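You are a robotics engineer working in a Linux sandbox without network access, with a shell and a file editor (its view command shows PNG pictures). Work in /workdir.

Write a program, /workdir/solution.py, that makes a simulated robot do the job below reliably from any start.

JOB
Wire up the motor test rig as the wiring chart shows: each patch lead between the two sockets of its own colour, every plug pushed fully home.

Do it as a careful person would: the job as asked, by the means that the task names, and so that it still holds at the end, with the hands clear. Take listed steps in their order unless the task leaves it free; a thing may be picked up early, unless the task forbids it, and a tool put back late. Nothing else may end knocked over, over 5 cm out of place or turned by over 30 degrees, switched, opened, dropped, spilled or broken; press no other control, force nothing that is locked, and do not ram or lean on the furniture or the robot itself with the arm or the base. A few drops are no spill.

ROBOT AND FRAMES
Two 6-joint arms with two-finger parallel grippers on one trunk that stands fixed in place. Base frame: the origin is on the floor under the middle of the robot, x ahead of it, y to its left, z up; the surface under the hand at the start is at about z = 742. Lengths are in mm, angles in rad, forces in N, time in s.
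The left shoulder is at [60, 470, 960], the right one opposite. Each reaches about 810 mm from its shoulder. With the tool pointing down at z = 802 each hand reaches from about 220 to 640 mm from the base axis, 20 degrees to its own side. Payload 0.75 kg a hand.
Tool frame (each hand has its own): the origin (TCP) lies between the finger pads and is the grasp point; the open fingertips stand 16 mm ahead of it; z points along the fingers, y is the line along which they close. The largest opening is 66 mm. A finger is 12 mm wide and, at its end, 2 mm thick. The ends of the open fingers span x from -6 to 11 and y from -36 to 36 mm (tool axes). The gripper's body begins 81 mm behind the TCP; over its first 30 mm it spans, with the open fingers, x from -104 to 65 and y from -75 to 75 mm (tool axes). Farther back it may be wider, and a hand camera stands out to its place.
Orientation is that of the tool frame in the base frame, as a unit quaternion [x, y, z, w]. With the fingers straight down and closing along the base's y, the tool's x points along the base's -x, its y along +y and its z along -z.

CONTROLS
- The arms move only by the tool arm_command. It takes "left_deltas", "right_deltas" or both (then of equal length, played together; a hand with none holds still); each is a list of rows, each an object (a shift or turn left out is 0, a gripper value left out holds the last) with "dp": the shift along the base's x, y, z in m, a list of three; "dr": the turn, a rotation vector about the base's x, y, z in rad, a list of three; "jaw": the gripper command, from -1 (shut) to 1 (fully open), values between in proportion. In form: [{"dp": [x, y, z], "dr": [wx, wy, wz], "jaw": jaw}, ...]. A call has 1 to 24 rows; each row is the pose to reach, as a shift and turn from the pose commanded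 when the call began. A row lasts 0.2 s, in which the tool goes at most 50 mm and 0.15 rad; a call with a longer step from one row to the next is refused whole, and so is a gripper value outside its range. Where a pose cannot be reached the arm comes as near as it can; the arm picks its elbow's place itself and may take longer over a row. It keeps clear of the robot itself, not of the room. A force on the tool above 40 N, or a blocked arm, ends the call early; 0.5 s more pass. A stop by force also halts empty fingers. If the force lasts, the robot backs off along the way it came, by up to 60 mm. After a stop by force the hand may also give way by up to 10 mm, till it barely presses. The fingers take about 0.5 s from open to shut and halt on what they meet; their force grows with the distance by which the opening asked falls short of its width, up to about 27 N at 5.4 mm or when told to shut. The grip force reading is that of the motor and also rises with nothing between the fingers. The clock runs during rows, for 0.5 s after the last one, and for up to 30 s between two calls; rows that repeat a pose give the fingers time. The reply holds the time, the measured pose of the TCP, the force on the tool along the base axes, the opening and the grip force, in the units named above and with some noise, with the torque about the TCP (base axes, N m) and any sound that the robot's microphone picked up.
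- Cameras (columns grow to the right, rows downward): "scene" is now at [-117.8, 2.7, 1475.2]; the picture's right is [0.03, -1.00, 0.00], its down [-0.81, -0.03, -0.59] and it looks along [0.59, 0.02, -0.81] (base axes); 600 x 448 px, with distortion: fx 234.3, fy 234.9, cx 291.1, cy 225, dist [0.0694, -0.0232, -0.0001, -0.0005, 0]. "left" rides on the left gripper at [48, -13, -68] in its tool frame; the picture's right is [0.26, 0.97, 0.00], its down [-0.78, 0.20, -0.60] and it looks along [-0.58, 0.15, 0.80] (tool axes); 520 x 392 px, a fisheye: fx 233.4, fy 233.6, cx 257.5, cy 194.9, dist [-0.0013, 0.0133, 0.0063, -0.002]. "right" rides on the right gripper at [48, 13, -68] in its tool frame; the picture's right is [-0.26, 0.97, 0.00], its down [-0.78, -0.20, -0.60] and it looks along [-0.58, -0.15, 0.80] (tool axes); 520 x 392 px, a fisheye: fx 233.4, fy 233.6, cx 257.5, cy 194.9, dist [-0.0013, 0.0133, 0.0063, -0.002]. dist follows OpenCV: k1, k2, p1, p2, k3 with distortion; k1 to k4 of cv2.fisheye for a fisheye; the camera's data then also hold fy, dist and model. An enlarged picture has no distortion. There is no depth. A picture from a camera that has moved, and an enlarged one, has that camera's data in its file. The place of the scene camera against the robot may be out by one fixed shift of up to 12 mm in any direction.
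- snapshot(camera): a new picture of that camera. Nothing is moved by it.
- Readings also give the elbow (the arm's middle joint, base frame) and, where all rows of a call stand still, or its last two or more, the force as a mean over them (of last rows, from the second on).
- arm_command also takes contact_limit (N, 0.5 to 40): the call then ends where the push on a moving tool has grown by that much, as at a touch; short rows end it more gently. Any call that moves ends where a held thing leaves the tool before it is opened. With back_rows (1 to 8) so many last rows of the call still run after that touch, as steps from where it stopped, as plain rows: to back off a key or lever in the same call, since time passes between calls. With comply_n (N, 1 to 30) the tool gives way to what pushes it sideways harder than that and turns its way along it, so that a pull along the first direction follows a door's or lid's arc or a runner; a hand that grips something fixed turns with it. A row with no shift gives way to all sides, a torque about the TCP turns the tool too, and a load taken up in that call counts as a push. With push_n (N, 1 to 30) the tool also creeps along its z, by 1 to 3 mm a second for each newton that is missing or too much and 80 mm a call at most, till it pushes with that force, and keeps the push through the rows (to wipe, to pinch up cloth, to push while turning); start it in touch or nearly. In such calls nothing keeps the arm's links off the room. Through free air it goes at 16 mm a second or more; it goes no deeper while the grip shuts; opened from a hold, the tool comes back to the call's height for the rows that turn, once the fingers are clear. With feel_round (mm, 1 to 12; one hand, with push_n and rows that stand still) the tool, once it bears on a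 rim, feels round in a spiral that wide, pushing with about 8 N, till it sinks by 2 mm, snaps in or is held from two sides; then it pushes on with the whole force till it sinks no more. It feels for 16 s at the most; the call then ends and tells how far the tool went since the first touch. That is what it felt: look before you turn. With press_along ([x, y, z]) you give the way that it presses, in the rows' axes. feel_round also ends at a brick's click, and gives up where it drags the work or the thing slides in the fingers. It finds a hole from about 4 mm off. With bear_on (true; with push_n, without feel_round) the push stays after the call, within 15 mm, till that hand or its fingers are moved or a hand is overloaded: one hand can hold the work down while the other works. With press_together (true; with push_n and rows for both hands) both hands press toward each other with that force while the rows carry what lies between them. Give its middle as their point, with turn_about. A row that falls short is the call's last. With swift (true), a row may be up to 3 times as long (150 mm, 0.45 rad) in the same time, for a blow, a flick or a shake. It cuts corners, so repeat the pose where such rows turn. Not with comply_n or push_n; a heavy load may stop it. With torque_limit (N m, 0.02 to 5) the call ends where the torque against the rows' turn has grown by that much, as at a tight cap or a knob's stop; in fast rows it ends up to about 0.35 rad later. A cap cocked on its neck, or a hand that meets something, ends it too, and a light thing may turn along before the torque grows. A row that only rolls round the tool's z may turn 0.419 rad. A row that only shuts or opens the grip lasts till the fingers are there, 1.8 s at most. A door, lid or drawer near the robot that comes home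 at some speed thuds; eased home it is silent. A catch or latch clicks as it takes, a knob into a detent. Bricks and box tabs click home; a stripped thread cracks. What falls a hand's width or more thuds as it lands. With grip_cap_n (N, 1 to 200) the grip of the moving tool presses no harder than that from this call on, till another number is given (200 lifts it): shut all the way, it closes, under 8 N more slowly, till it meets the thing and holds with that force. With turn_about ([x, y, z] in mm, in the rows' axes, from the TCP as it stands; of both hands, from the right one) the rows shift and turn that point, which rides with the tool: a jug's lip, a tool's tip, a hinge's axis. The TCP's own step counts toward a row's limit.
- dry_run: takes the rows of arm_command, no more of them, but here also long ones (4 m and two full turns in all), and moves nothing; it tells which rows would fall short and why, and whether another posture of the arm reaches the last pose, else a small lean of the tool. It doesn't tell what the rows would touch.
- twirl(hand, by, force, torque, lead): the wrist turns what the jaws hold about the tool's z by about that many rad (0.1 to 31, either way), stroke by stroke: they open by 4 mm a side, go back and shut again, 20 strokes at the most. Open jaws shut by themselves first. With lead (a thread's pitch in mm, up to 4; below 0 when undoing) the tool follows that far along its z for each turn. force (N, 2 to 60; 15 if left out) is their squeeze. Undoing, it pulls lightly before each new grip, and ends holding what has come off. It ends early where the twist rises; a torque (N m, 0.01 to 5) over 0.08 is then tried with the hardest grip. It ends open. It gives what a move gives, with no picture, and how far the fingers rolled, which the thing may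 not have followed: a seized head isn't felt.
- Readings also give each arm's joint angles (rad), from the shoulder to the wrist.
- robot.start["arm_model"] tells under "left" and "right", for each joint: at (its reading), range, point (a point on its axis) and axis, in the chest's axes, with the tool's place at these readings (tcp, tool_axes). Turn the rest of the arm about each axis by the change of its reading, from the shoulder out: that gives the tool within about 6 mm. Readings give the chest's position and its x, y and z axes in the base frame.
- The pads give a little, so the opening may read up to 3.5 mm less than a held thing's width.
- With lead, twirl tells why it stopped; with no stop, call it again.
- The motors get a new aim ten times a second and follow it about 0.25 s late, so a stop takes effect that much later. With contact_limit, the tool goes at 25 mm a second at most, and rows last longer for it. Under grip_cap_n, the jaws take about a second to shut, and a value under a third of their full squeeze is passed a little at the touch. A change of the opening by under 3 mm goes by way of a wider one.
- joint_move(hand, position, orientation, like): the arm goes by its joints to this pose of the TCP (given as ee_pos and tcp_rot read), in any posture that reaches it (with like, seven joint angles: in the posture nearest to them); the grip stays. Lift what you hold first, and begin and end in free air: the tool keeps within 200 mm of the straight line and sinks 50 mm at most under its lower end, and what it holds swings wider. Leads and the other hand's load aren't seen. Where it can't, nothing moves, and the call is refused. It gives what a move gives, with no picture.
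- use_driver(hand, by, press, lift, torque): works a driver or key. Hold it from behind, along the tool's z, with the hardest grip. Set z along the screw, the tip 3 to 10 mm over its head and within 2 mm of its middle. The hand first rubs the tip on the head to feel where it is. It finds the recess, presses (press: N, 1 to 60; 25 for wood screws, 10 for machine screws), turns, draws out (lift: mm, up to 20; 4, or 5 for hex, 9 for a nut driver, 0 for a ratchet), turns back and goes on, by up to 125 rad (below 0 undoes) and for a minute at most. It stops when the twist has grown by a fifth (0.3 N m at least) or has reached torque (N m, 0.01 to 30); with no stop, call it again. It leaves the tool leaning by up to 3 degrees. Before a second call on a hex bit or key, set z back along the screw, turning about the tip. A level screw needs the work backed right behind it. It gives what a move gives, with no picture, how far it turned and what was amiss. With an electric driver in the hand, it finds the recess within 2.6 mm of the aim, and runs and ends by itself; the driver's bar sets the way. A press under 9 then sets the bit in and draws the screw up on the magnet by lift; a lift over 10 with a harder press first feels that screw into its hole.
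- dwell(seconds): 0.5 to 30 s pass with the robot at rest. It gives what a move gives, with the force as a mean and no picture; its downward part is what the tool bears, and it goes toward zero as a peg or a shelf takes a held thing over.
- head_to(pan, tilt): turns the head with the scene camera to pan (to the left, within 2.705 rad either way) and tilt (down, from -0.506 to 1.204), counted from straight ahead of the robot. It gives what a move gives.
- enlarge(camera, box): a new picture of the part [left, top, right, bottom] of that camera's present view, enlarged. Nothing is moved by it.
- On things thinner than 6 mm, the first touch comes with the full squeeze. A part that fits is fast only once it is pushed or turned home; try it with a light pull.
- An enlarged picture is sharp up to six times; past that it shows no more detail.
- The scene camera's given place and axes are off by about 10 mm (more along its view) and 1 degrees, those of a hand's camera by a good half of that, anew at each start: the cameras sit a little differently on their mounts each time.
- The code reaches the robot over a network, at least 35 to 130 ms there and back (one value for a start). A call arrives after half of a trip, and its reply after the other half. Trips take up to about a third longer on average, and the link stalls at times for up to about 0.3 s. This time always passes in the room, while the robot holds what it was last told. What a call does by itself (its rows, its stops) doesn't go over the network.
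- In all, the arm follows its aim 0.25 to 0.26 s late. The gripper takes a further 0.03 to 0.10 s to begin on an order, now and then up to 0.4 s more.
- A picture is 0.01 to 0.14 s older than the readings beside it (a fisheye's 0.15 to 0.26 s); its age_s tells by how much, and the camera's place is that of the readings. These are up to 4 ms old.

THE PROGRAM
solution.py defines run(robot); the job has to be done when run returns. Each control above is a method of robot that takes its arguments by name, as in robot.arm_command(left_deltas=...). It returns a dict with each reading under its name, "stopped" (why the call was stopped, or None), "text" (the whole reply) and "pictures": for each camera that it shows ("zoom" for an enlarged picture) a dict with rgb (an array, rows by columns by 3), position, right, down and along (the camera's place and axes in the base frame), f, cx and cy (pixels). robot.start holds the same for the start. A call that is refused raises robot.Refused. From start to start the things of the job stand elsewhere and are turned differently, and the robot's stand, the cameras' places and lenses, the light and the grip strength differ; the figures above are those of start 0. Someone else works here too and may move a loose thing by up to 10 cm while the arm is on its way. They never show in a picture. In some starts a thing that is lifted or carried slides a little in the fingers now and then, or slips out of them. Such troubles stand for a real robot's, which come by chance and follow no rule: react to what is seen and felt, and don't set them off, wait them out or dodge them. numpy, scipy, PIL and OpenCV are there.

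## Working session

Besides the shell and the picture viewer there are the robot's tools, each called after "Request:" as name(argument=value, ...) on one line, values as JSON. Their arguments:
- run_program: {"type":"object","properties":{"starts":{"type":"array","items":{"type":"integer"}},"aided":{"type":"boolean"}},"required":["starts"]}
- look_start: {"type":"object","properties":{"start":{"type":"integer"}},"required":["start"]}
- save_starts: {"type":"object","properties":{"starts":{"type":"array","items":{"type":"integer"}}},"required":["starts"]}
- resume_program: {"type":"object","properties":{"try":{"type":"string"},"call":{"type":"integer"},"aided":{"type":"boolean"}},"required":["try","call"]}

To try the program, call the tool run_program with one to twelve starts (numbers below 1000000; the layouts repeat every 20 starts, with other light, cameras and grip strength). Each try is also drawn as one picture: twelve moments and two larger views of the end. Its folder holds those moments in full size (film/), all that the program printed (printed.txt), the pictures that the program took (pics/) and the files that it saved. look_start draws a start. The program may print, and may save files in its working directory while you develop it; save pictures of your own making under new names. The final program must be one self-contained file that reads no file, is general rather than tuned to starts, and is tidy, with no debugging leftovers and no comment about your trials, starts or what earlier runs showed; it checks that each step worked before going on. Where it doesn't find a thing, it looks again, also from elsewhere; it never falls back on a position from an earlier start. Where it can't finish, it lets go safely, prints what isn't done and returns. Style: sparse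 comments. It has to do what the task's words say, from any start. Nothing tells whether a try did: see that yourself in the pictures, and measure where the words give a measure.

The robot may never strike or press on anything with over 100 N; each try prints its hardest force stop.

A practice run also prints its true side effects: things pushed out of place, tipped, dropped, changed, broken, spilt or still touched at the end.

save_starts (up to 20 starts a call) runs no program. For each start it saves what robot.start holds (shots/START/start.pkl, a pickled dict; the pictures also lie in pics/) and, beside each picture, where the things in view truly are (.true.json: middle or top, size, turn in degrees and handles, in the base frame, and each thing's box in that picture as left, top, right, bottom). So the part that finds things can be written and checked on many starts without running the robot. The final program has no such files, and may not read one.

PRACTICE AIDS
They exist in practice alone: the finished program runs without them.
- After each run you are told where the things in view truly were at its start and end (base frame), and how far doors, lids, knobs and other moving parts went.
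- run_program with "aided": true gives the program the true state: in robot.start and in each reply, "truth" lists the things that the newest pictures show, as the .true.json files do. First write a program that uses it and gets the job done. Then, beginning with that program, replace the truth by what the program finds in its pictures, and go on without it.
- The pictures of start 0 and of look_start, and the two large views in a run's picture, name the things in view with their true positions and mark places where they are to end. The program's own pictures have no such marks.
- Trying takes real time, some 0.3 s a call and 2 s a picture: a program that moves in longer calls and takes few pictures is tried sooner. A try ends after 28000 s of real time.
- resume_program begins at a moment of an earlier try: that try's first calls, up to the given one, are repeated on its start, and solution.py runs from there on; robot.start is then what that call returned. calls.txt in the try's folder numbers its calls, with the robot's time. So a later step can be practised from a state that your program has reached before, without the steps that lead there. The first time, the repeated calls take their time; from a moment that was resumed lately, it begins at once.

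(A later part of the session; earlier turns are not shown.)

```bash
cd /workdir && ls -la . dev dev/x && cat build.py && cat dev/p1_geo.py
```

```text
.:
total 92
drwxr-xr-x  8 agent agent  4096 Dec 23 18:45 .
drwxr-xr-x 22 root  root   4096 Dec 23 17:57 ..
-rw-r--r--  1 agent agent   388 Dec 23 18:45 build.py
drwxr-xr-x  4 agent agent  4096 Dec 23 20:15 dev
drwxr-xr-x  2 agent agent  4096 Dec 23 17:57 pics
drwxr-xr-x 35 agent agent  4096 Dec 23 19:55 runs
-rw-r--r--  1 agent agent   868 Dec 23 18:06 sheet.py
drwxr-xr-x 22 agent agent  4096 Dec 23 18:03 shots
-rw-r--r--  1 agent agent 48279 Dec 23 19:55 solution.py
drwxr-xr-x  3 agent agent  4096 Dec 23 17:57 start0
drwxr-xr-x  2 agent agent  4096 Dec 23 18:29 view

dev:
total 104076
drwxr-xr-x 4 agent agent     4096 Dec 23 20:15 .
drwxr-xr-x 8 agent agent     4096 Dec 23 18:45 ..
drwxr-xr-x 2 agent agent     4096 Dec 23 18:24 __pycache__
-rw-r--r-- 1 agent agent      660 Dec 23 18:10 a1.py
-rw-r--r-- 1 agent agent      465 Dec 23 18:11 a2.py
-rw-r--r-- 1 agent agent      854 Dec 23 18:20 a3.py
-rw-r--r-- 1 agent agent      763 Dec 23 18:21 a4.py
-rw-r--r-- 1 agent agent      617 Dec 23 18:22 a5.py
-rw-r--r-- 1 agent agent     2573 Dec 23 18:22 a6.py
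-rw-r--r-- 1 agent agent      996 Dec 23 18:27 a7.py
-rw-r--r-- 1 agent agent     1936 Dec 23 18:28 a8.py
-rw-r--r-- 1 agent agent   292190 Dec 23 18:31 b1.pkl
-rw-r--r-- 1 agent agent     1640 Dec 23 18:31 b1.py
-rw-r--r-- 1 agent agent   355210 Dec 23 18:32 b2.pkl
-rw-r--r-- 1 agent agent     2504 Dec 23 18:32 b2.py
-rw-r--r-- 1 agent agent     1808 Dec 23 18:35 b3.py
-rw-r--r-- 1 agent agent      715 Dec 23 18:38 c1.py
-rw-r--r-- 1 agent agent     1765 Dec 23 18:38 c2.py
-rw-r--r-- 1 agent agent     1218 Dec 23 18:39 c3.py
-rw-r--r-- 1 agent agent     2216 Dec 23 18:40 c4.py
-rw-r--r-- 1 agent agent     1719 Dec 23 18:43 c5.py
-rw-r--r-- 1 agent agent     1715 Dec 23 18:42 c6.py
-rw-r--r-- 1 agent agent     1511 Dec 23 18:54 c7.py
-rw-r--r-- 1 agent agent      695 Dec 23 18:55 c8.py
-rw-r--r-- 1 agent agent    13733 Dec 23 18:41 cal.pkl
-rw-r--r-- 1 agent agent     1668 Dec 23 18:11 cam.py
-rw-r--r-- 1 agent agent     2197 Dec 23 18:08 ex.py
-rw-r--r-- 1 agent agent      374 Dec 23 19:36 f1.py
-rw-r--r-- 1 agent agent     1072 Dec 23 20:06 f2.py
-rw-r--r-- 1 agent agent      780 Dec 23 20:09 h1.py
-rw-r--r-- 1 agent agent      729 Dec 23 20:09 h2.py
-rw-r--r-- 1 agent agent 21132930 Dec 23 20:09 held.pkl
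-rw-r--r-- 1 agent agent     1877 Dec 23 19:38 k1.py
-rw-r--r-- 1 agent agent     1082 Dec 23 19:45 k2.py
-rw-r--r-- 1 agent agent      993 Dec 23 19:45 k3.py
-rw-r--r-- 1 agent agent     1063 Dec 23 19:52 k4.py
-rw-r--r-- 1 agent agent      846 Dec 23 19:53 k5.py
-rw-r--r-- 1 agent agent     1127 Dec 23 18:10 kin.py
-rw-r--r-- 1 agent agent      568 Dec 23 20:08 m1.py
-rw-r--r-- 1 agent agent    11402 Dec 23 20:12 p1_geo.py
-rw-r--r-- 1 agent agent     6119 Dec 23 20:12 p2_arm.py
-rw-r--r-- 1 agent agent     7412 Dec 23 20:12 p3_plug.py
-rw-r--r-- 1 agent agent     6347 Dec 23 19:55 p4_hand.py
-rw-r--r-- 1 agent agent    18464 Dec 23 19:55 p5_job.py
-rw-r--r-- 1 agent agent 45785971 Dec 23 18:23 pnp.pkl
-rw-r--r-- 1 agent agent     1426 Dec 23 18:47 rd.py
-rw-r--r-- 1 agent agent      792 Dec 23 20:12 s1.py
-rw-r--r-- 1 agent agent      688 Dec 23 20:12 s2.py
-rw-r--r-- 1 agent agent     1080 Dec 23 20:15 s3.py
-rw-r--r-- 1 agent agent 38693389 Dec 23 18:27 scenes.pkl
-rw-r--r-- 1 agent agent      868 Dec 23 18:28 sheet.py
-rw-r--r-- 1 agent agent    38036 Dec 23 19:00 solution_run008.py
-rw-r--r-- 1 agent agent      248 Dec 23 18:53 v1.py
-rw-r--r-- 1 agent agent      548 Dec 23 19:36 v2.py
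-rw-r--r-- 1 agent agent      392 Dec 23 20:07 v3.py
-rw-r--r-- 1 agent agent     6128 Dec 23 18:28 vis.py
drwxr-xr-x 2 agent agent     4096 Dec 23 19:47 x

dev/x:
total 16
drwxr-xr-x 2 agent agent 4096 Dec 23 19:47 .
drwxr-xr-x 4 agent agent 4096 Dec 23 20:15 ..
-rw-r--r-- 1 agent agent 1653 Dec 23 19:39 e1.py
-rw-r--r-- 1 agent agent 1214 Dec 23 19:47 e2.py
import sys,glob
final='final' in sys.argv
out=''
for f in sorted(glob.glob('/workdir/dev/p[0-9]_*.py')):
    s=open(f).read()
    if '#--\n' in s: s=s.split('#--\n',1)[1]
    out+=s
if final: out=''.join(l for l in out.splitlines(True) if not l.rstrip().endswith('#dbg'))
open('/workdir/solution.py','w').write(out)
compile(out,'solution.py','exec'); print(len(out.splitlines()),'lines')
from itertools import combinations

import cv2
import numpy as np
from scipy.optimize import least_squares
from scipy.spatial.transform import Rotation as Rot

# Lengths in mm. The world frame is the base frame, tied to the rig as the scene camera sees it.
TABLE = 742.0
SOCKET_Z = TABLE + 42.0
DISC_R = 9.0
SOCKETS = [('red', 0), ('black', 30), ('green', 85), ('yellow', 115), ('white', 145), ('red', 200), ('black', 230),
           ('yellow', 260), ('green', 290), ('white', 320), ('blue', 365), ('brown', 395), ('orange', 425),
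           ('purple', 455), ('blue', 510), ('orange', 540), ('brown', 570), ('purple', 600)]
ALONG = np.array([s[1] for s in SOCKETS], float)

# A plug's frame lies in the middle of its barrel, with x toward the pin.
BARREL_R, BARREL_END, PIN_END, TAIL_END = 5.6, 14.4, 30.4, -25.6
TAIL_R = (4.2, 2.8)
LYING_Z = TABLE + BARREL_R
TILT = np.radians(30)

# Log colour against the mat: red - green, blue - green, lightness.
TONES = dict(red=(1.3, 0.02, -0.45), green=(-0.62, -0.38, -0.4), yellow=(0.34, -1.08, 0.0), orange=(0.72, -0.62, -0.15),
             blue=(-0.32, 0.73, -0.34), purple=(0.58, 0.82, -0.2), brown=(0.48, -0.17, -0.7), black=(0.14, 0.1, -0.8),
             white=(0.17, 0.11, 0.4))
COLOURS = list(TONES)
X, Y, Z = np.eye(3)
import pickle, time, os  #dbg
np.set_printoptions(precision=2, suppress=True, linewidth=220)  #dbg
DBG = dict(file=None, log=None, t=0)  #dbg
def note(kind, **data):  #dbg
    if 'reply' in data: DBG['t'] = data['reply']['clock']; data['reply'] = {k: v for k, v in data['reply'].items() if k != 'pictures'}  #dbg
    data = {k: dict(v.__dict__, isview=1) if isinstance(v, View) else [dict(w.__dict__, isview=1) for w in v] if k == 'views' else v for k, v in data.items()}  #dbg
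    if DBG['file']: pickle.dump((kind, DBG['t'], data), DBG['file']); DBG['file'].flush()  #dbg
def log(*a):  #dbg
    print('%6.1f' % DBG['t'], *a, file=DBG['log'], flush=True)  #dbg


def rot(v):
    return cv2.Rodrigues(np.array(v, float))[0]


def rotvec(R):
    return Rot.from_matrix(R).as_rotvec()


def frame(R=np.eye(3), p=(0, 0, 0)):
    T = np.eye(4)
    T[:3, :3], T[:3, 3] = R, p
    return T


def inverse(T):
    return frame(T[:3, :3].T, -T[:3, :3].T @ T[:3, 3])


def apply(T, P):
    return np.asarray(P) @ T[:3, :3].T + T[:3, 3]


def unit(v):
    return v / (np.linalg.norm(v, axis=-1, keepdims=True) + 1e-12)


def nudge(T, x):
    return frame(rot(x[3:6]) @ T[:3, :3], T[:3, 3] + x[:3])


def sigmoid(x):
    return 1 / (1 + np.exp(-np.clip(x, -30, 30)))


def grid(origin, a, us, b, vs):
    return origin + np.asarray(us)[:, None, None] * a + np.asarray(vs)[None, :, None] * b


def peak(m):
    i, j = np.unravel_index(np.argmax(m), m.shape)
    if not (0 < i < m.shape[0] - 1 and 0 < j < m.shape[1] - 1):
        return None

    def off(a, b, c):
        return 0.5 * (a - c) / min(a - 2 * b + c, -1e-9)
    return i + off(*m[i - 1:i + 2, j]), j + off(*m[i, j - 1:j + 2]), m[i, j]


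class View:
    """A picture with the pose of its camera: `told` as given, `T` as corrected."""

    def __init__(self, pic):
        self.rgb = pic['rgb']
        self.f = np.array([pic['f'], pic.get('fy', pic['f'])])
        self.c = np.array([pic['cx'], pic['cy']])
        self.dist, self.fisheye = pic.get('dist'), pic.get('model') == 'fisheye'
        axes = Rot.from_matrix(np.array([pic['right'], pic['down'], pic['along']]).T).as_matrix()
        self.T = self.told = frame(axes, pic['position'])

    def local(self, P):
        return (P - self.T[:3, 3]) @ self.T[:3, :3]

    def pixels(self, c):
        d = self.dist
        if self.fisheye:
            r = np.hypot(c[..., 0], c[..., 1]) + 1e-9
            t = np.arctan2(r, c[..., 2])
            k = t * np.polyval([*d[::-1], 1], t * t) / r
        else:
            k = 1 / np.maximum(c[..., 2], 1e-3)
            if d is not None:
                r2 = np.minimum((c[..., 0] ** 2 + c[..., 1] ** 2) * k * k, 3)
                k = k * (1 + d[0] * r2 + d[1] * r2 * r2)
        return c[..., :2] * k[..., None] * self.f + self.c

    def project(self, P):
        return self.pixels(self.local(P))

    def at(self, uv):
        uv = uv.astype(np.float32)
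        h, w = self.rgb.shape[:2]
        ok = (uv[..., 0] >= 0) & (uv[..., 1] >= 0) & (uv[..., 0] <= w - 1) & (uv[..., 1] <= h - 1)
        return cv2.remap(self.rgb, uv, None, cv2.INTER_LINEAR, borderMode=cv2.BORDER_REPLICATE).astype(np.float32), ok

    def sample(self, P):
        return self.at(self.project(P))


def mosaic(views, P):
    im, seen = np.zeros(P.shape, np.float32), np.zeros(P.shape[:2], bool)
    for v in views:
        a, ok = v.sample(P)
        im[ok] = a[ok]
        seen |= ok
    return im, seen


def mat_colour(rgb):
    c = rgb.reshape(-1, 3)[::7].astype(np.float32) + 1
    a, b = c[:, 0] / c[:, 1], c[:, 2] / c[:, 1]
    c = c[(a > 0.68) & (a < 0.93) & (b > 0.72) & (b < 0.99) & (c[:, 1] > 70) & (c[:, 1] < 250)]
    if len(c) < 50:
        return np.array([135, 160, 138], np.float32)
    return np.median(c[c[:, 1] >= np.percentile(c[:, 1], 30)], 0)


def tone(rgb, mat):
    v = np.log(rgb / mat + 0.1) - np.float32(np.log(1.1))
    return np.stack([v[..., 0] - v[..., 1], v[..., 2] - v[..., 1], v.mean(-1)], -1)


def unlikeness(t, centre, colour):
    """Squared distance of tones from a shade of a lead's colour, in standard deviations."""
    a, b, light = map(float, centre)
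    m = float(np.hypot(a, b))
    along = (t[..., 0] * a + t[..., 1] * b) / m - m
    across = (t[..., 1] * a - t[..., 0] * b) / m
    dl = t[..., 2] - light
    if colour in ('black', 'white'):
        dl = np.maximum(dl if colour == 'black' else -dl, 0)
        return (along / 0.07) ** 2 + (across / 0.06) ** 2 + (dl / (0.3 if colour == 'black' else 0.15)) ** 2
    return (along / (0.02 + 0.2 * m)) ** 2 + (across / (0.05 + 0.06 * m)) ** 2 + (dl / 0.4) ** 2


def memberships(rgb, mat, colours=COLOURS):
    """How far each pixel belongs to each of these colours and not to the mat or another lead."""
    t, like = tone(rgb, mat), {}
    for c, (a, b, light) in TONES.items():
        lit = 1.1 * np.exp(light + np.array([a, 0, b]) - (a + b) / 3) + 0.02
        shades = [TONES[c], tone(np.minimum(lit * mat, 255), mat)][:1 if c == 'black' else 2]
        like[c] = np.exp(-0.5 * np.minimum(np.min([unlikeness(t, s, c) for s in shades], 0), 60))
    dl = np.maximum(np.maximum(-0.7 - t[..., 2], t[..., 2] - 0.2), 0)
    bare = np.exp(-0.5 * np.minimum((t[..., 0] ** 2 + t[..., 1] ** 2) / 0.045 ** 2 + (dl / 0.15) ** 2, 60))
    total = sum(like.values()) + 2 * bare + 0.01
    return {c: like[c] / total for c in colours}


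def socket_shapes(u, v):
    """What a socket on its panel is made of: ground, slope of the light, disc, hole and metal ring."""
    r = np.hypot(u, v)
    return np.stack([np.ones_like(r), v] + [sigmoid((a - r) / 0.3) for a in (DISC_R, 2.2, 3.0)], 1)


def disc_fit(im, step):
    """At each place of a face-on picture: the share of its variance that a socket explains, and the disc's colour."""
    n = int(12 / step)
    v, u = np.mgrid[-n:n + 1, -n:n + 1] * step
    r = np.hypot(u, v)
    use = r <= 12
    Q = np.linalg.qr(socket_shapes(u[use], v[use]))[0]

    def corr(img, w):
        k = np.zeros(r.shape, np.float32)
        k[use] = w
        return cv2.filter2D(img, -1, k)[n:-n, n:-n]
    im = im - 128
    parts = [(corr(im, q) ** 2).sum(-1) for q in Q.T]
    total = corr((im * im).sum(-1), 1) - parts[0] - parts[1]
    ring = (r[use] > 4) & (r[use] < 7.5)
    return sum(parts[2:]) / (np.maximum(total, 0) + 40 * use.sum()), corr(im, ring / ring.sum()) + 128, n


def match_row(views, x, y, half, least, tolerance):
    """Finds the row of sockets near the plane at x. Returns {socket: place on that plane}."""
    step = 0.75
    P = grid(np.array([x, y, SOCKET_Z]), -Z, np.arange(-110, 110, step), -Y, np.arange(-half, half, step))
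    im, ok = mosaic(views, P)
    score, colour, n = disc_fit(im, step)
    hit = (score == cv2.dilate(score, np.ones((21, 21)))) & (score > 0.35) & ok[n:-n, n:-n]
    order = np.argsort(-score[hit])[:40]
    C, t = P[n:-n, n:-n][hit][order], tone(colour[hit][order], mat_colour(views[0].rgb))
    hue = np.array([np.hypot(*(t[:, :2] - TONES[c][:2]).T) / (0.2 + 0.35 * np.hypot(*TONES[c][:2])) for c, _ in SOCKETS])
    pairs = np.argwhere(hue < 1)
    best, found = 0, {}
    for i, a in pairs:
        for j, b in pairs[pairs[:, 0] > i]:
            along = (C[b] - C[a]) / (ALONG[j] - ALONG[i])
            if 0.7 < -along[1] < 1.4 and abs(along[2]) < 0.2:
                d = np.linalg.norm((C[a] + np.outer(ALONG - ALONG[i], along))[:, None] - C, axis=2) + 99 * (hue > 1)
                good = np.flatnonzero(d.min(1) < tolerance)
                worth = (2 - d.min(1)[good] / tolerance).sum()
                if worth > best and len(good) >= least:
                    best, found = worth, {k: C[d[k].argmin()] for k in good}
    return found


def depth_in(uv, corners):
    """How many pixels each point lies inside the hull of the corners."""
    hull = cv2.convexHull(corners.astype(np.float32))[:, 0]
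    edge = unit(np.roll(hull, -1, 0) - hull)
    normal = np.stack([-edge[:, 1], edge[:, 0]], 1)
    return (uv @ normal.T - (hull * normal).sum(1)).min(-1)


def find_socket(view, centre, reach, hidden=()):
    """Where an empty socket shows within `reach` of its expected place, or None. `hidden` are bodies before it."""
    g = np.arange(-reach - 11, reach + 11, 0.5)
    P = grid(centre, Z, g, Y, g)
    uv = view.project(P)
    im, ok = view.at(uv)
    for corners in hidden:
        ok &= depth_in(uv, view.project(corners)) < -0.01 * view.f[0]
    rgb, (u, v) = im[ok], (P[ok] - centre)[:, 1:].T

    def misfit(c, use):
        A = socket_shapes(u[use] - c[0], v[use] - c[1])
        return [rgb[use] - B @ np.linalg.solve(B.T @ B + 1e-3 * np.eye(B.shape[1]), B.T @ rgb[use]) for B in (A, A[:, :2], A[:, :3])]

    def near(c, r=11):
        return np.hypot(u - c[0], v - c[1]) < r

    def merit(c):
        if near(c, 4).sum() < 60:
            return 0, 0
        full, ground, disc = [(e * e).sum() + 10 * len(e) for e in misfit(c, near(c))]
        return 1 - full / ground, 1 - full / disc
    steps = np.arange(-reach, reach + 0.1, 1.5)
    c = max(((a, b) for a in steps for b in steps), key=lambda c: sum(merit(c)))
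    if sum(merit(c)) > 0.3:
        use = near(c)
        c = least_squares(lambda x: misfit(x, use)[0].ravel(), c, loss='soft_l1', f_scale=8, xtol=1e-3, ftol=1e-4).x
    whole, core = merit(c)
    DBG['sock'] = whole, core  #dbg
    return centre + np.r_[0, c] if whole > 0.45 and core > 0.12 and np.abs(c).max() < reach + 1 else None


def find_rig(views):
    """The sockets' places, and the scene camera's pose corrected to agree with them."""
    v = views[0]
    eye = v.T[:3, 3]
    hits = match_row(views, 535.0, 0, 620, 12, 3)
    if not hits:
        return None
    K, P = list(hits), np.array(list(hits.values()))
    level = eye + (P - eye) * ((SOCKET_Z - eye[2]) / (P[:, 2] - eye[2]))[:, None]
    S = np.array([level[:, 0].mean(), (level[:, 1] + ALONG[K]).mean(), SOCKET_Z]) - np.outer(ALONG, Y)
    rays = unit(v.local(P))

    def cost(x):
        return np.r_[(unit(apply(inverse(nudge(v.told, x)), S[K])) - rays).ravel() / 3e-4, x[:3] / 10, x[3:] / 0.015]
    return S, nudge(v.told, least_squares(cost, np.zeros(6), x_scale=[1, 1, 1, .001, .001, .001]).x)
```

```bash
cd /workdir && cat dev/p2_arm.py dev/p3_plug.py
```

```text
from p1_geo import *
#--


def finger(gap, side):
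    """Corners of a finger's last 30 mm in the tool frame; the first is the tip nearest to the camera."""
    return np.array([[x * half, side * (gap / 2 + y * thick), z]
                     for z, half, thick in ((16, 6, 0.8), (-14, 10, 19)) for x in (1, -1) for y in (0, 1)])


def find_fingertip(view, tool, gap, side, reach):
    """The ray to a fingertip in the axes of an enlarged picture, or None."""
    corners = view.project(apply(tool, finger(gap, side)))
    n, m = int(view.f[0] * 0.07), int(view.f[0] * reach / 90)
    centre = np.round(corners[0])

    def window(k):
        return grid(centre, np.array([0, 1]), np.arange(-k, k + 1), np.array([1, 0]), np.arange(-k, k + 1))
    shape = sigmoid(-depth_in(window(n), corners) / 0.6).astype(np.float32)
    grey = view.at(window(n + m))[0].max(-1)
    p = peak(cv2.matchTemplate(np.minimum(grey, 0.8 * mat_colour(view.rgb)[1]), shape, cv2.TM_CCOEFF_NORMED))
    if p is None or p[2] < 0.85:
        return None
    return unit(np.r_[(corners[0] + [p[1] - m, p[0] - m] - view.c) / view.f, 1])


def turns(axes, points, angles):
    """The transforms of turns about lines, for arrays of them."""
    R = Rot.from_rotvec((axes * angles[..., None]).reshape(-1, 3)).as_matrix().reshape(*angles.shape, 3, 3)
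    T = np.zeros((*angles.shape, 4, 4))
    T[..., :3, :3], T[..., 3, 3] = R, 1
    T[..., :3, 3] = points - (R @ points[..., None])[..., 0]
    return T


class Geometry:
    """An arm's kinematics, and a model of how its true pose departs from its readings, learnt from its camera."""
    JOINTS = [0, 1, 3, 4, 5, 6]
    # Base shift, joint offsets, joint give under load, joint gains, camera shift and turn.
    SPREAD = np.r_[15, 15, 3, [0.035] * 6, [0.012] * 6, [0.004] * 6, [5] * 3, [0.009] * 3]

    def __init__(self, start, hand):
        model, chest = start['arm_model'][hand], np.array(start['chest position'])
        self.q0 = np.array(model['at'])[self.JOINTS]
        self.limits = np.array(model['range'])[self.JOINTS]
        self.points = np.array(model['point'])[self.JOINTS] + chest
        self.axes = unit(np.array(model['axis'])[self.JOINTS])
        self.tool0 = frame(Rot.from_matrix(np.array(model['tool_axes']).T).as_matrix(), np.array(model['tcp']) + chest)
        self.mount = inverse(read_pose(start, hand)) @ View(start['pictures'][hand]).told
        self.x = np.zeros(len(self.SPREAD))
        self.postures, self.sights, self.tips = [], [], []

    def chain(self, q):
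        T, axes, points = np.eye(4), [], []
        for a, p, step in zip(self.axes, self.points, turns(self.axes, self.points, q - self.q0)):
            axes.append(T[:3, :3] @ a)
            points.append(apply(T, p))
            T = T @ step
        return T @ self.tool0, np.array(axes), np.array(points)

    def jacobian(self, q):
        T, axes, points = self.chain(q)
        return T, np.c_[np.cross(axes, T[:3, 3] - points), axes].T

    def solve(self, goal, q, rounds=12):
        weight = np.array([1, 1, 1, 200, 200, 200])
        for _ in range(rounds):
            T, J = self.jacobian(q)
            J, e = J * weight[:, None], difference(goal, T) * weight
            step = np.linalg.solve(J.T @ J + 25 * np.eye(6), J.T @ e)
            q = q + step * min(1, 0.5 / (np.abs(step).max() + 1e-9))
            if np.abs(e).max() < 0.02:
                break
        return q

    def posture(self, q):
        T, axes, points = self.chain(q)
        load = np.array([(points[4] + T[:3, 3]) / 2] * 3 + [T[:3, 3]] * 3)
        return axes, points, np.cross(axes, load - points)[:, 2] / 300, q - self.q0

    @staticmethod
    def departure(x, axes, points, lever, q):
        steps = turns(axes, points, x[3:9] + x[9:15] * lever + x[15:21] * q)
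        T = frame(p=x[:3])
        for i in range(6):
            T = T @ steps[..., i, :, :]
        return T

    def true(self, read, q):
        return self.departure(self.x, *self.posture(q)) @ read

    def to_read(self, goal, q):
        read = goal
        for _ in range(3):
            q = self.solve(read, q)
            read = inverse(self.departure(self.x, *self.posture(q))) @ goal
        return read

    def place(self, view, q):
        """Corrects a hand picture's pose, and notes the true pose of the tool in it."""
        view.q, view.read = q, view.told @ inverse(self.mount)
        view.tool = self.true(view.read, q)
        view.T = view.tool @ nudge(self.mount, self.x[21:])
        return view

    def saw(self, view, found, known):
        """Notes that things at the `known` places show where the view would put `found`."""
        self.postures.append((*self.posture(view.q), view.read))
        for a, b in zip(found, known):
            ray = view.local(a)
            self.sights.append((len(self.postures) - 1, unit(ray), b, (0.15 + np.linalg.norm(ray) / 1000) / np.linalg.norm(ray)))

    def learn(self):
        tip_rays, tip_places = np.reshape(self.tips, (-1, 2, 3)).transpose(1, 0, 2)
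        if self.sights:
            *posture, read = map(np.array, zip(*self.postures))
            index, rays, places, noise = map(np.array, zip(*self.sights))

        def cost(y):
            x = y * self.SPREAD
            mount = nudge(self.mount, x[21:])
            e = (unit(apply(inverse(mount), tip_places)) - tip_rays) / 0.001
            if self.sights:
                T = (self.departure(x, *posture) @ read @ mount)[index]
                seen = unit(((places - T[:, :3, 3])[:, None] @ T[:, :3, :3])[:, 0])
                e = np.r_[(seen - rays) / noise[:, None], e]
            size = (e * e).sum(1, keepdims=True) / 4 + 1e-9
            return np.r_[(e * np.sqrt(2 * (np.sqrt(1 + size) - 1) / size)).ravel(), y]
        fit = least_squares(cost, self.x / self.SPREAD, xtol=1e-4, ftol=1e-4, max_nfev=30)
        self.x = fit.x * self.SPREAD
        self.fit = fit  #dbg


def read_pose(reply, hand):
    return frame(Rot.from_quat(reply[hand + '_tcp_rot']).as_matrix(), reply[hand + '_ee_pos'])


def difference(a, b):
    return np.r_[a[:3, 3] - b[:3, 3], rotvec(a[:3, :3] @ b[:3, :3].T)]
from p2_arm import *
#--

# Points of a plug seen from above: along, across, whether they show its colour, weight.
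PATTERN = np.array([(a, b, 1, 1) for a in (-11.5, -6, 0, 6, 11.5) for b in (-3.5, 0, 3.5)]
                   + [(a, b, 1, 1) for a in (-17, -23) for b in (-1.3, 1.3)] + [(-29, 0, 1, 2)]
                   + [(a, b, 0, 1.5) for a in (17.5, 22) for b in (-3, 0, 3)]
                   + [(a, b, 0, 0.5) for a in (-10, 0, 10) for b in (-8, 8)]
                   + [(a, b, 0, 0.5) for a in (-19, -25) for b in (-6.5, 6.5)], float)


def lying(x, y, yaw):
    return frame(rot(Z * yaw), (x, y, LYING_Z))


def heading(T):
    return np.arctan2(T[1, 0], T[0, 0])


class TopView:
    """The table as seen from above at the height of lying plugs, a pixel to a millimetre."""

    def __init__(self, views, low, high, mat=None):
        self.low = np.array(low, float)
        self.P = grid(np.r_[self.low, LYING_Z], X, np.arange(high[0] - low[0]), Y, np.arange(high[1] - low[1]))
        self.rgb, self.seen = mosaic(views, self.P)
        self.mat = mat_colour(self.rgb[self.seen]) if mat is None else mat
        self.member = {c: m * self.seen for c, m in memberships(self.rgb, self.mat).items()}

    def read(self, im, xy):
        uv = (xy - self.low)[..., ::-1].astype(np.float32)
        return cv2.remap(im, uv.reshape(-1, uv.shape[-2], 2), None, cv2.INTER_LINEAR).reshape(xy.shape[:-1])

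    def plugs(self, colour, allowed=True, least=0.55):
        """Plugs of a colour as (score, pose), the best first."""
        member = cv2.morphologyEx(self.member[colour], cv2.MORPH_CLOSE, np.ones((3, 3)))
        bulk = cv2.dilate((cv2.blur(member, (35, 35)) > 0.75).astype(np.uint8), np.ones((41, 41)))
        core = cv2.blur(member, (7, 7)) * allowed * (bulk == 0)
        spots = (core > 0.55) & (core >= cv2.dilate(core, np.ones((5, 5))) - 0.12)
        spots[::2, ::2] = spots[1::2, 1::2] = False
        places = self.P[spots][np.argsort(-core[spots])[:400], :2]
        if not len(places):
            return []
        yaws = np.arange(0, 2 * np.pi, np.pi / 24)
        offsets = np.stack([PATTERN[:, :2] @ rot(Z * a)[:2, :2].T for a in yaws])
        sign = PATTERN[:, 3] * (2 * PATTERN[:, 2] - 1)
        score = self.read(member, places[:, None, None] + offsets) @ sign / sign[sign > 0].sum()
        found = []
        while score.max() > least and len(found) < 5:
            i, j = np.unravel_index(np.argmax(score), score.shape)
            pose = lying(*places[i], yaws[j])
            found.append((score[i, j], pose))
            d = np.abs((places - places[i]) @ pose[:2, :2])
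            score[(d[:, 0] < 24) & (d[:, 1] < 8)] = 0
        return found


RIMS = [(BARREL_END, BARREL_R), (-BARREL_END, BARREL_R), (-BARREL_END, TAIL_R[0]), (TAIL_END, TAIL_R[1]),
        (TAIL_END, 1.8), (TAIL_END - 8, 1.8), (PIN_END, 2), (BARREL_END, 2)]


def plug_bodies(pose):
    """The barrel, tail, cable stub and pin of a plug, each as the points of its two rims."""
    a = np.arange(0, 2 * np.pi, np.pi / 8)
    rims = [np.c_[np.full(len(a), s), r * np.cos(a), r * np.sin(a)] for s, r in RIMS]
    return [apply(pose, np.r_[rims[i], rims[i + 1]]) for i in (0, 2, 4, 6)]


def outline(view, pose):
    """Points of a plug's coloured silhouette in its own frame, with their outward normals in the picture."""
    eye = apply(inverse(pose), view.T[:3, 3])
    angle = np.arctan2(eye[2], eye[1])
    round_ = angle + np.arange(0, 2 * np.pi, np.pi / 16)

    def points(s, r, a):
        return np.stack(np.broadcast_arrays(s, r * np.cos(a), r * np.sin(a)), -1)

    def shown(P):
        return view.project(apply(pose, P))
    rims = [points(s, r, round_) for s, r in RIMS]
    hulls = [view.project(body) for body in plug_bodies(pose)]
    P, along, part = [], [], []
    for i, count in ((0, 8), (2, 5)):
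        s, r = np.linspace(RIMS[i], RIMS[i + 1], count + 2)[1:-1].T
        for side in (1, -1):
            P.append(points(s, r, angle + side * np.arccos(r / np.hypot(*eye[1:]))))
            along.append(np.tile(X, (count, 1)))
            part += [i // 2] * count
    for i in (0, 1, 3):
        P.append(rims[i])
        along.append(np.cross(X, unit(rims[i] * [0, 1, 1])))
        part += [i // 2] * len(round_)
    P, along, part = np.concatenate(P), np.concatenate(along), np.array(part)
    uv = shown(P)
    normal = unit(shown(P + 0.1 * along) - uv)[:, ::-1] * [1, -1]
    normal *= np.sign(((uv - np.array([h.mean(0) for h in hulls])[part]) * normal).sum(1))[:, None]
    scale = view.f[0] / np.linalg.norm(eye)
    depth = np.array([depth_in(uv + normal * 0.35 * scale, h) for h in hulls])
    keep = (depth.max(0) < 0) & (depth[part, np.arange(len(P))] < -0.25 * scale)
    return P[keep], normal[keep], scale


def fit_plug(view, colour, pose, spread, mat, fingers=(), reaches=(3.5, 2, 1.2, 0.8)):
    """Fits a plug's silhouette. `spread` is the doubt of its pose in its own axes: three shifts, pitch and yaw.
    Returns the pose and the share of the visible outline that lies on an edge of its colour."""
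    def moved(y):
        x = y * spread
        return pose @ frame(rot([0, x[3], x[4]]), x[:3])
    y, share = np.zeros(5), 0
    for reach in reaches:
        P, normal, scale = outline(view, moved(y))
        uv = view.project(apply(moved(y), P))
        clear = np.ones(len(P), bool)
        for corners, behind in fingers:
            if not behind or colour == 'black':
                clear &= depth_in(uv, view.project(corners)) < -0.6 * scale
        P, normal, uv = P[clear], normal[clear], uv[clear]
        if len(P) < 10:
            return pose, 0
        step = max(0.1 * scale, 0.5)
        w, n = max(int(0.4 * scale / step), 2), int(reach * scale / step) + 2
        t = np.arange(-n - w, n + w + 1) * step
        rgb, ok = view.at(uv[:, None] + t[:, None] * normal[:, None])
        member = memberships(rgb, mat, [colour])[colour]
        value = np.dstack([rgb / mat, member])
        sums = np.cumsum(np.pad(value, ((0, 0), (1, 0), (0, 0))), 1) / w
        inner, outer = sums[:, w:-w - 1] - sums[:, :-2 * w - 1], sums[:, 2 * w + 1:] - sums[:, w + 1:-w]
        contrast = np.linalg.norm((inner - outer)[..., :3], axis=-1)
        edge = np.sqrt(contrast) * np.maximum(inner - outer, 0)[..., 3] * np.exp(-0.3 * (t[w:-w] / t[-w]) ** 2) * ok[:, w:-w]
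        best = np.clip(edge.argmax(1), 1, 2 * n - 1)
        rows = np.arange(len(P))
        near = np.clip(best[:, None] + np.arange(-w // 2, w // 2 + 2), 0, 2 * n)
        weight = contrast[rows[:, None], near] ** 6 + 1e-12
        target = uv + normal * ((t[w:-w][near] * weight).sum(1) / weight.sum(1))[:, None]
        good = edge[rows, best] > 0.12
        if good.sum() < 8:
            return pose, 0
        noise = max(0.12 * scale, 0.4)

        def misfit(y):
            return ((view.project(apply(moved(y), P)) - target) * normal).sum(1)[good] / noise
        trust = np.ones(good.sum())
        for _ in range(5):
            e = misfit(y)
            J = np.stack([(misfit(y + 1e-3 * d) - e) / 1e-3 for d in np.eye(5)], 1)
            y = y - np.linalg.solve(0.25 * (J.T * trust) @ J + np.eye(5), 0.25 * (J.T * trust) @ e + y)
            trust = 1 / (1 + (misfit(y) / (1 + reach)) ** 2)
        share = (np.abs(misfit(y)) < 3).sum() / len(P)
        DBG["miss"] = (np.log1p(misfit(y) ** 2).sum() + 2.5 * (len(P) - good.sum())) / len(P)  #dbg
    return moved(y), share
```

```bash
cd /workdir && cat dev/p4_hand.py; cat dev/p0*.py 2>/dev/null
```

```text
from p3_plug import *
#--


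def attitude(yaw=0.0, tilt=TILT, roll=0.0):
    """Fingers down, leaning forward by `tilt` and sideways by `roll`."""
    return rot(Z * yaw) @ rot(X * roll) @ rot(-Y * tilt) @ np.diag([-1.0, 1, -1])


def enlarge(robot, camera, lens, pose, points, margin=0):
    lens.T = pose
    uv, size = lens.project(np.asarray(points, float)), np.array(lens.rgb.shape[1::-1])
    low, high = np.clip(uv.min(0) - margin, 0, size - 40), np.clip(uv.max(0) + margin, 40, size)
    box = [int(v) for v in (*low, *np.maximum(high, low + 40))]
    return View(robot.enlarge(camera=camera, box=box)['pictures']['zoom'])


class Arm(Geometry):
    """Moves a hand to true poses, making up for the sag and the friction of its joints."""
    STIFFNESS = np.array([74, 230, 230, 40, 72, 14]) * 1000.0

    def __init__(self, robot, hand):
        super().__init__(robot.start, hand)
        self.robot, self.hand, self.side = robot, hand, 1 if hand == 'left' else -1
        self.lens = View(robot.start['pictures'][hand])
        self.slack, self.load = np.zeros(6), np.zeros(6)
        self.update(robot.start)
        self.aim = self.command(self.read, self.q)

    def update(self, reply):
        self.read = read_pose(reply, self.hand)
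        self.q = np.array(reply[self.hand + '_joint angles'])[self.JOINTS]
        self.gap = reply[self.hand + '_finger_gap']
        self.force = np.array(reply.get(self.hand + '_mean force') or reply[self.hand + '_wrist_force'])
        self.reply = reply

    @property
    def pose(self):
        return self.true(self.read, self.q)

    def play(self, q):
        """Half the width of the band in which friction holds each joint."""
        _, axes, points = self.chain(q)
        return np.array([5, 2.5 - 0.023 * np.cross(axes[1], points[4] - points[1])[2], 6.3, 1.2, 1.4, 4]) / 1000

    def command(self, read, q, load=np.zeros(6)):
        """The command that holds the tool at this reading while it exerts a force and a torque."""
        T, axes, points = self.chain(q)
        elbow, wrist, tool = (np.cross(axes, c - points)[:, 2] / 1e6 for c in (points[2], points[4], T[:3, 3]))
        sag = np.array([0, 75 * elbow[1] - 46 * wrist[1] + 46 * tool[1], 46 * wrist[2] + 2 * tool[2], 55 * tool[3], 62 * tool[4], 0])
        J = np.c_[np.cross(axes, T[:3, 3] - points), axes].T
        return nudge(read, difference(self.chain(q + sag + self.slack * self.play(q) + J.T @ load / self.STIFFNESS)[0], T))

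    def move(self, *goals, gap=None, speed=1.0, rest=1, touch=False, load=np.zeros(6)):
        """Goes through the goals on straight lines, taking up a load on the way. Returns whether it was stopped."""
        path, at, q = [], self.read, self.q
        for goal in goals:
            goal = self.to_read(goal, q)
            d = difference(goal, at)
            size = max(np.linalg.norm(d[:3]) / 34, np.linalg.norm(d[3:]) / 0.1, np.abs(load - self.load)[:3].max() / 6) / speed
            steps = np.r_[0.5, np.ones(int(size)), 0.5, 0.2] if size > 1 else np.ones(2)
            for share in np.cumsum(steps) / steps.sum():
                T = nudge(at, d * share)
                q = self.solve(T, q, 4)
                path.append((T, q))
            at = goal
        short = np.linalg.norm(at[:3, 3] - self.read[:3, 3]) < 45
        q, aims = self.solve(self.read, self.q, 2), []
        for (T, q_next), now in zip(path, np.linspace(self.load, load, len(path) + 1)[1:]):
            self.slack = np.clip(self.slack + np.clip((q_next - q) / 6e-4, -1, 1), -1, 1)
            q = q_next
            aims.append(self.command(T, q, now))
        self.load = load
        aims += aims[-1:] * rest
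        for first in range(0, len(aims), 24):
            rows = [dict(dp=list(d[:3] / 1000), dr=list(d[3:])) for d in (difference(a, self.aim) for a in aims[first:first + 24])]
            if gap is not None:
                rows[0]['jaw'] = gap / 33 - 1
            self.update(self.robot.arm_command(**{self.hand + '_deltas': rows}))
            self.aim = aims[first + len(rows) - 1]
            note('move', hand=self.hand, goal=at, read=self.read, q=self.q, slack=self.slack, rows=rows, reply=self.reply)  #dbg
            if self.reply['stopped']:
                log('STOP', self.reply['stopped'])  #dbg
                self.aim, self.slack, self.load = self.read, np.zeros(6), np.zeros(6)
                return True
        if not touch:
            if short:
                self.slack = np.clip(self.slack + (q - self.solve(self.read, self.q, 2)) / self.play(q), -1, 1)
            self.aim = self.command(self.read, self.q)
        return False

    def stretch(self, goal):
        """How far a true pose puts the wrist from the shoulder."""
        shoulder = self.points[1] + self.x[:3]
        return np.linalg.norm(apply(goal, apply(inverse(self.tool0), self.points[4])) - shoulder)

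    def settle(self, goal, point, tolerance, tries=3):
        """Corrects until a point fixed in the tool is where the goal puts it, within a tolerance for each axis."""
        for _ in range(tries):
            miss = apply(goal, point) - apply(self.pose, point)
            log('  settle', miss, self.slack)  #dbg
            if (np.abs(miss) < tolerance).all():
                return True
            self.move(goal)
        return (np.abs(apply(goal, point) - apply(self.pose, point)) < 2 * np.asarray(tolerance)).all()

    def grip(self, gap):
        self.update(self.robot.arm_command(**{self.hand + '_deltas': [dict(jaw=gap / 33 - 1)]}))

    def snapshot(self):
        return self.place(View(self.robot.snapshot(camera=self.hand)['pictures'][self.hand]), self.q)

    def zoom(self, points, margin=0):
        eye = self.pose @ nudge(self.mount, self.x[21:])
        return self.place(enlarge(self.robot, self.hand, self.lens, eye, points, margin), self.q)

    def fingers(self, view):
        """Each finger's corners, and whether it is the one on the far side from the camera."""
        return [(apply(view.tool, finger(self.gap, side)), side == self.side) for side in (1, -1)]

    def see_tips(self, view, reach):
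        rays = [(find_fingertip(view, view.tool, self.gap, side, reach), finger(self.gap, side)[0]) for side in (1, -1)]
        if all(ray is not None for ray, _ in rays):
            self.tips += rays
            return True
        return False
```

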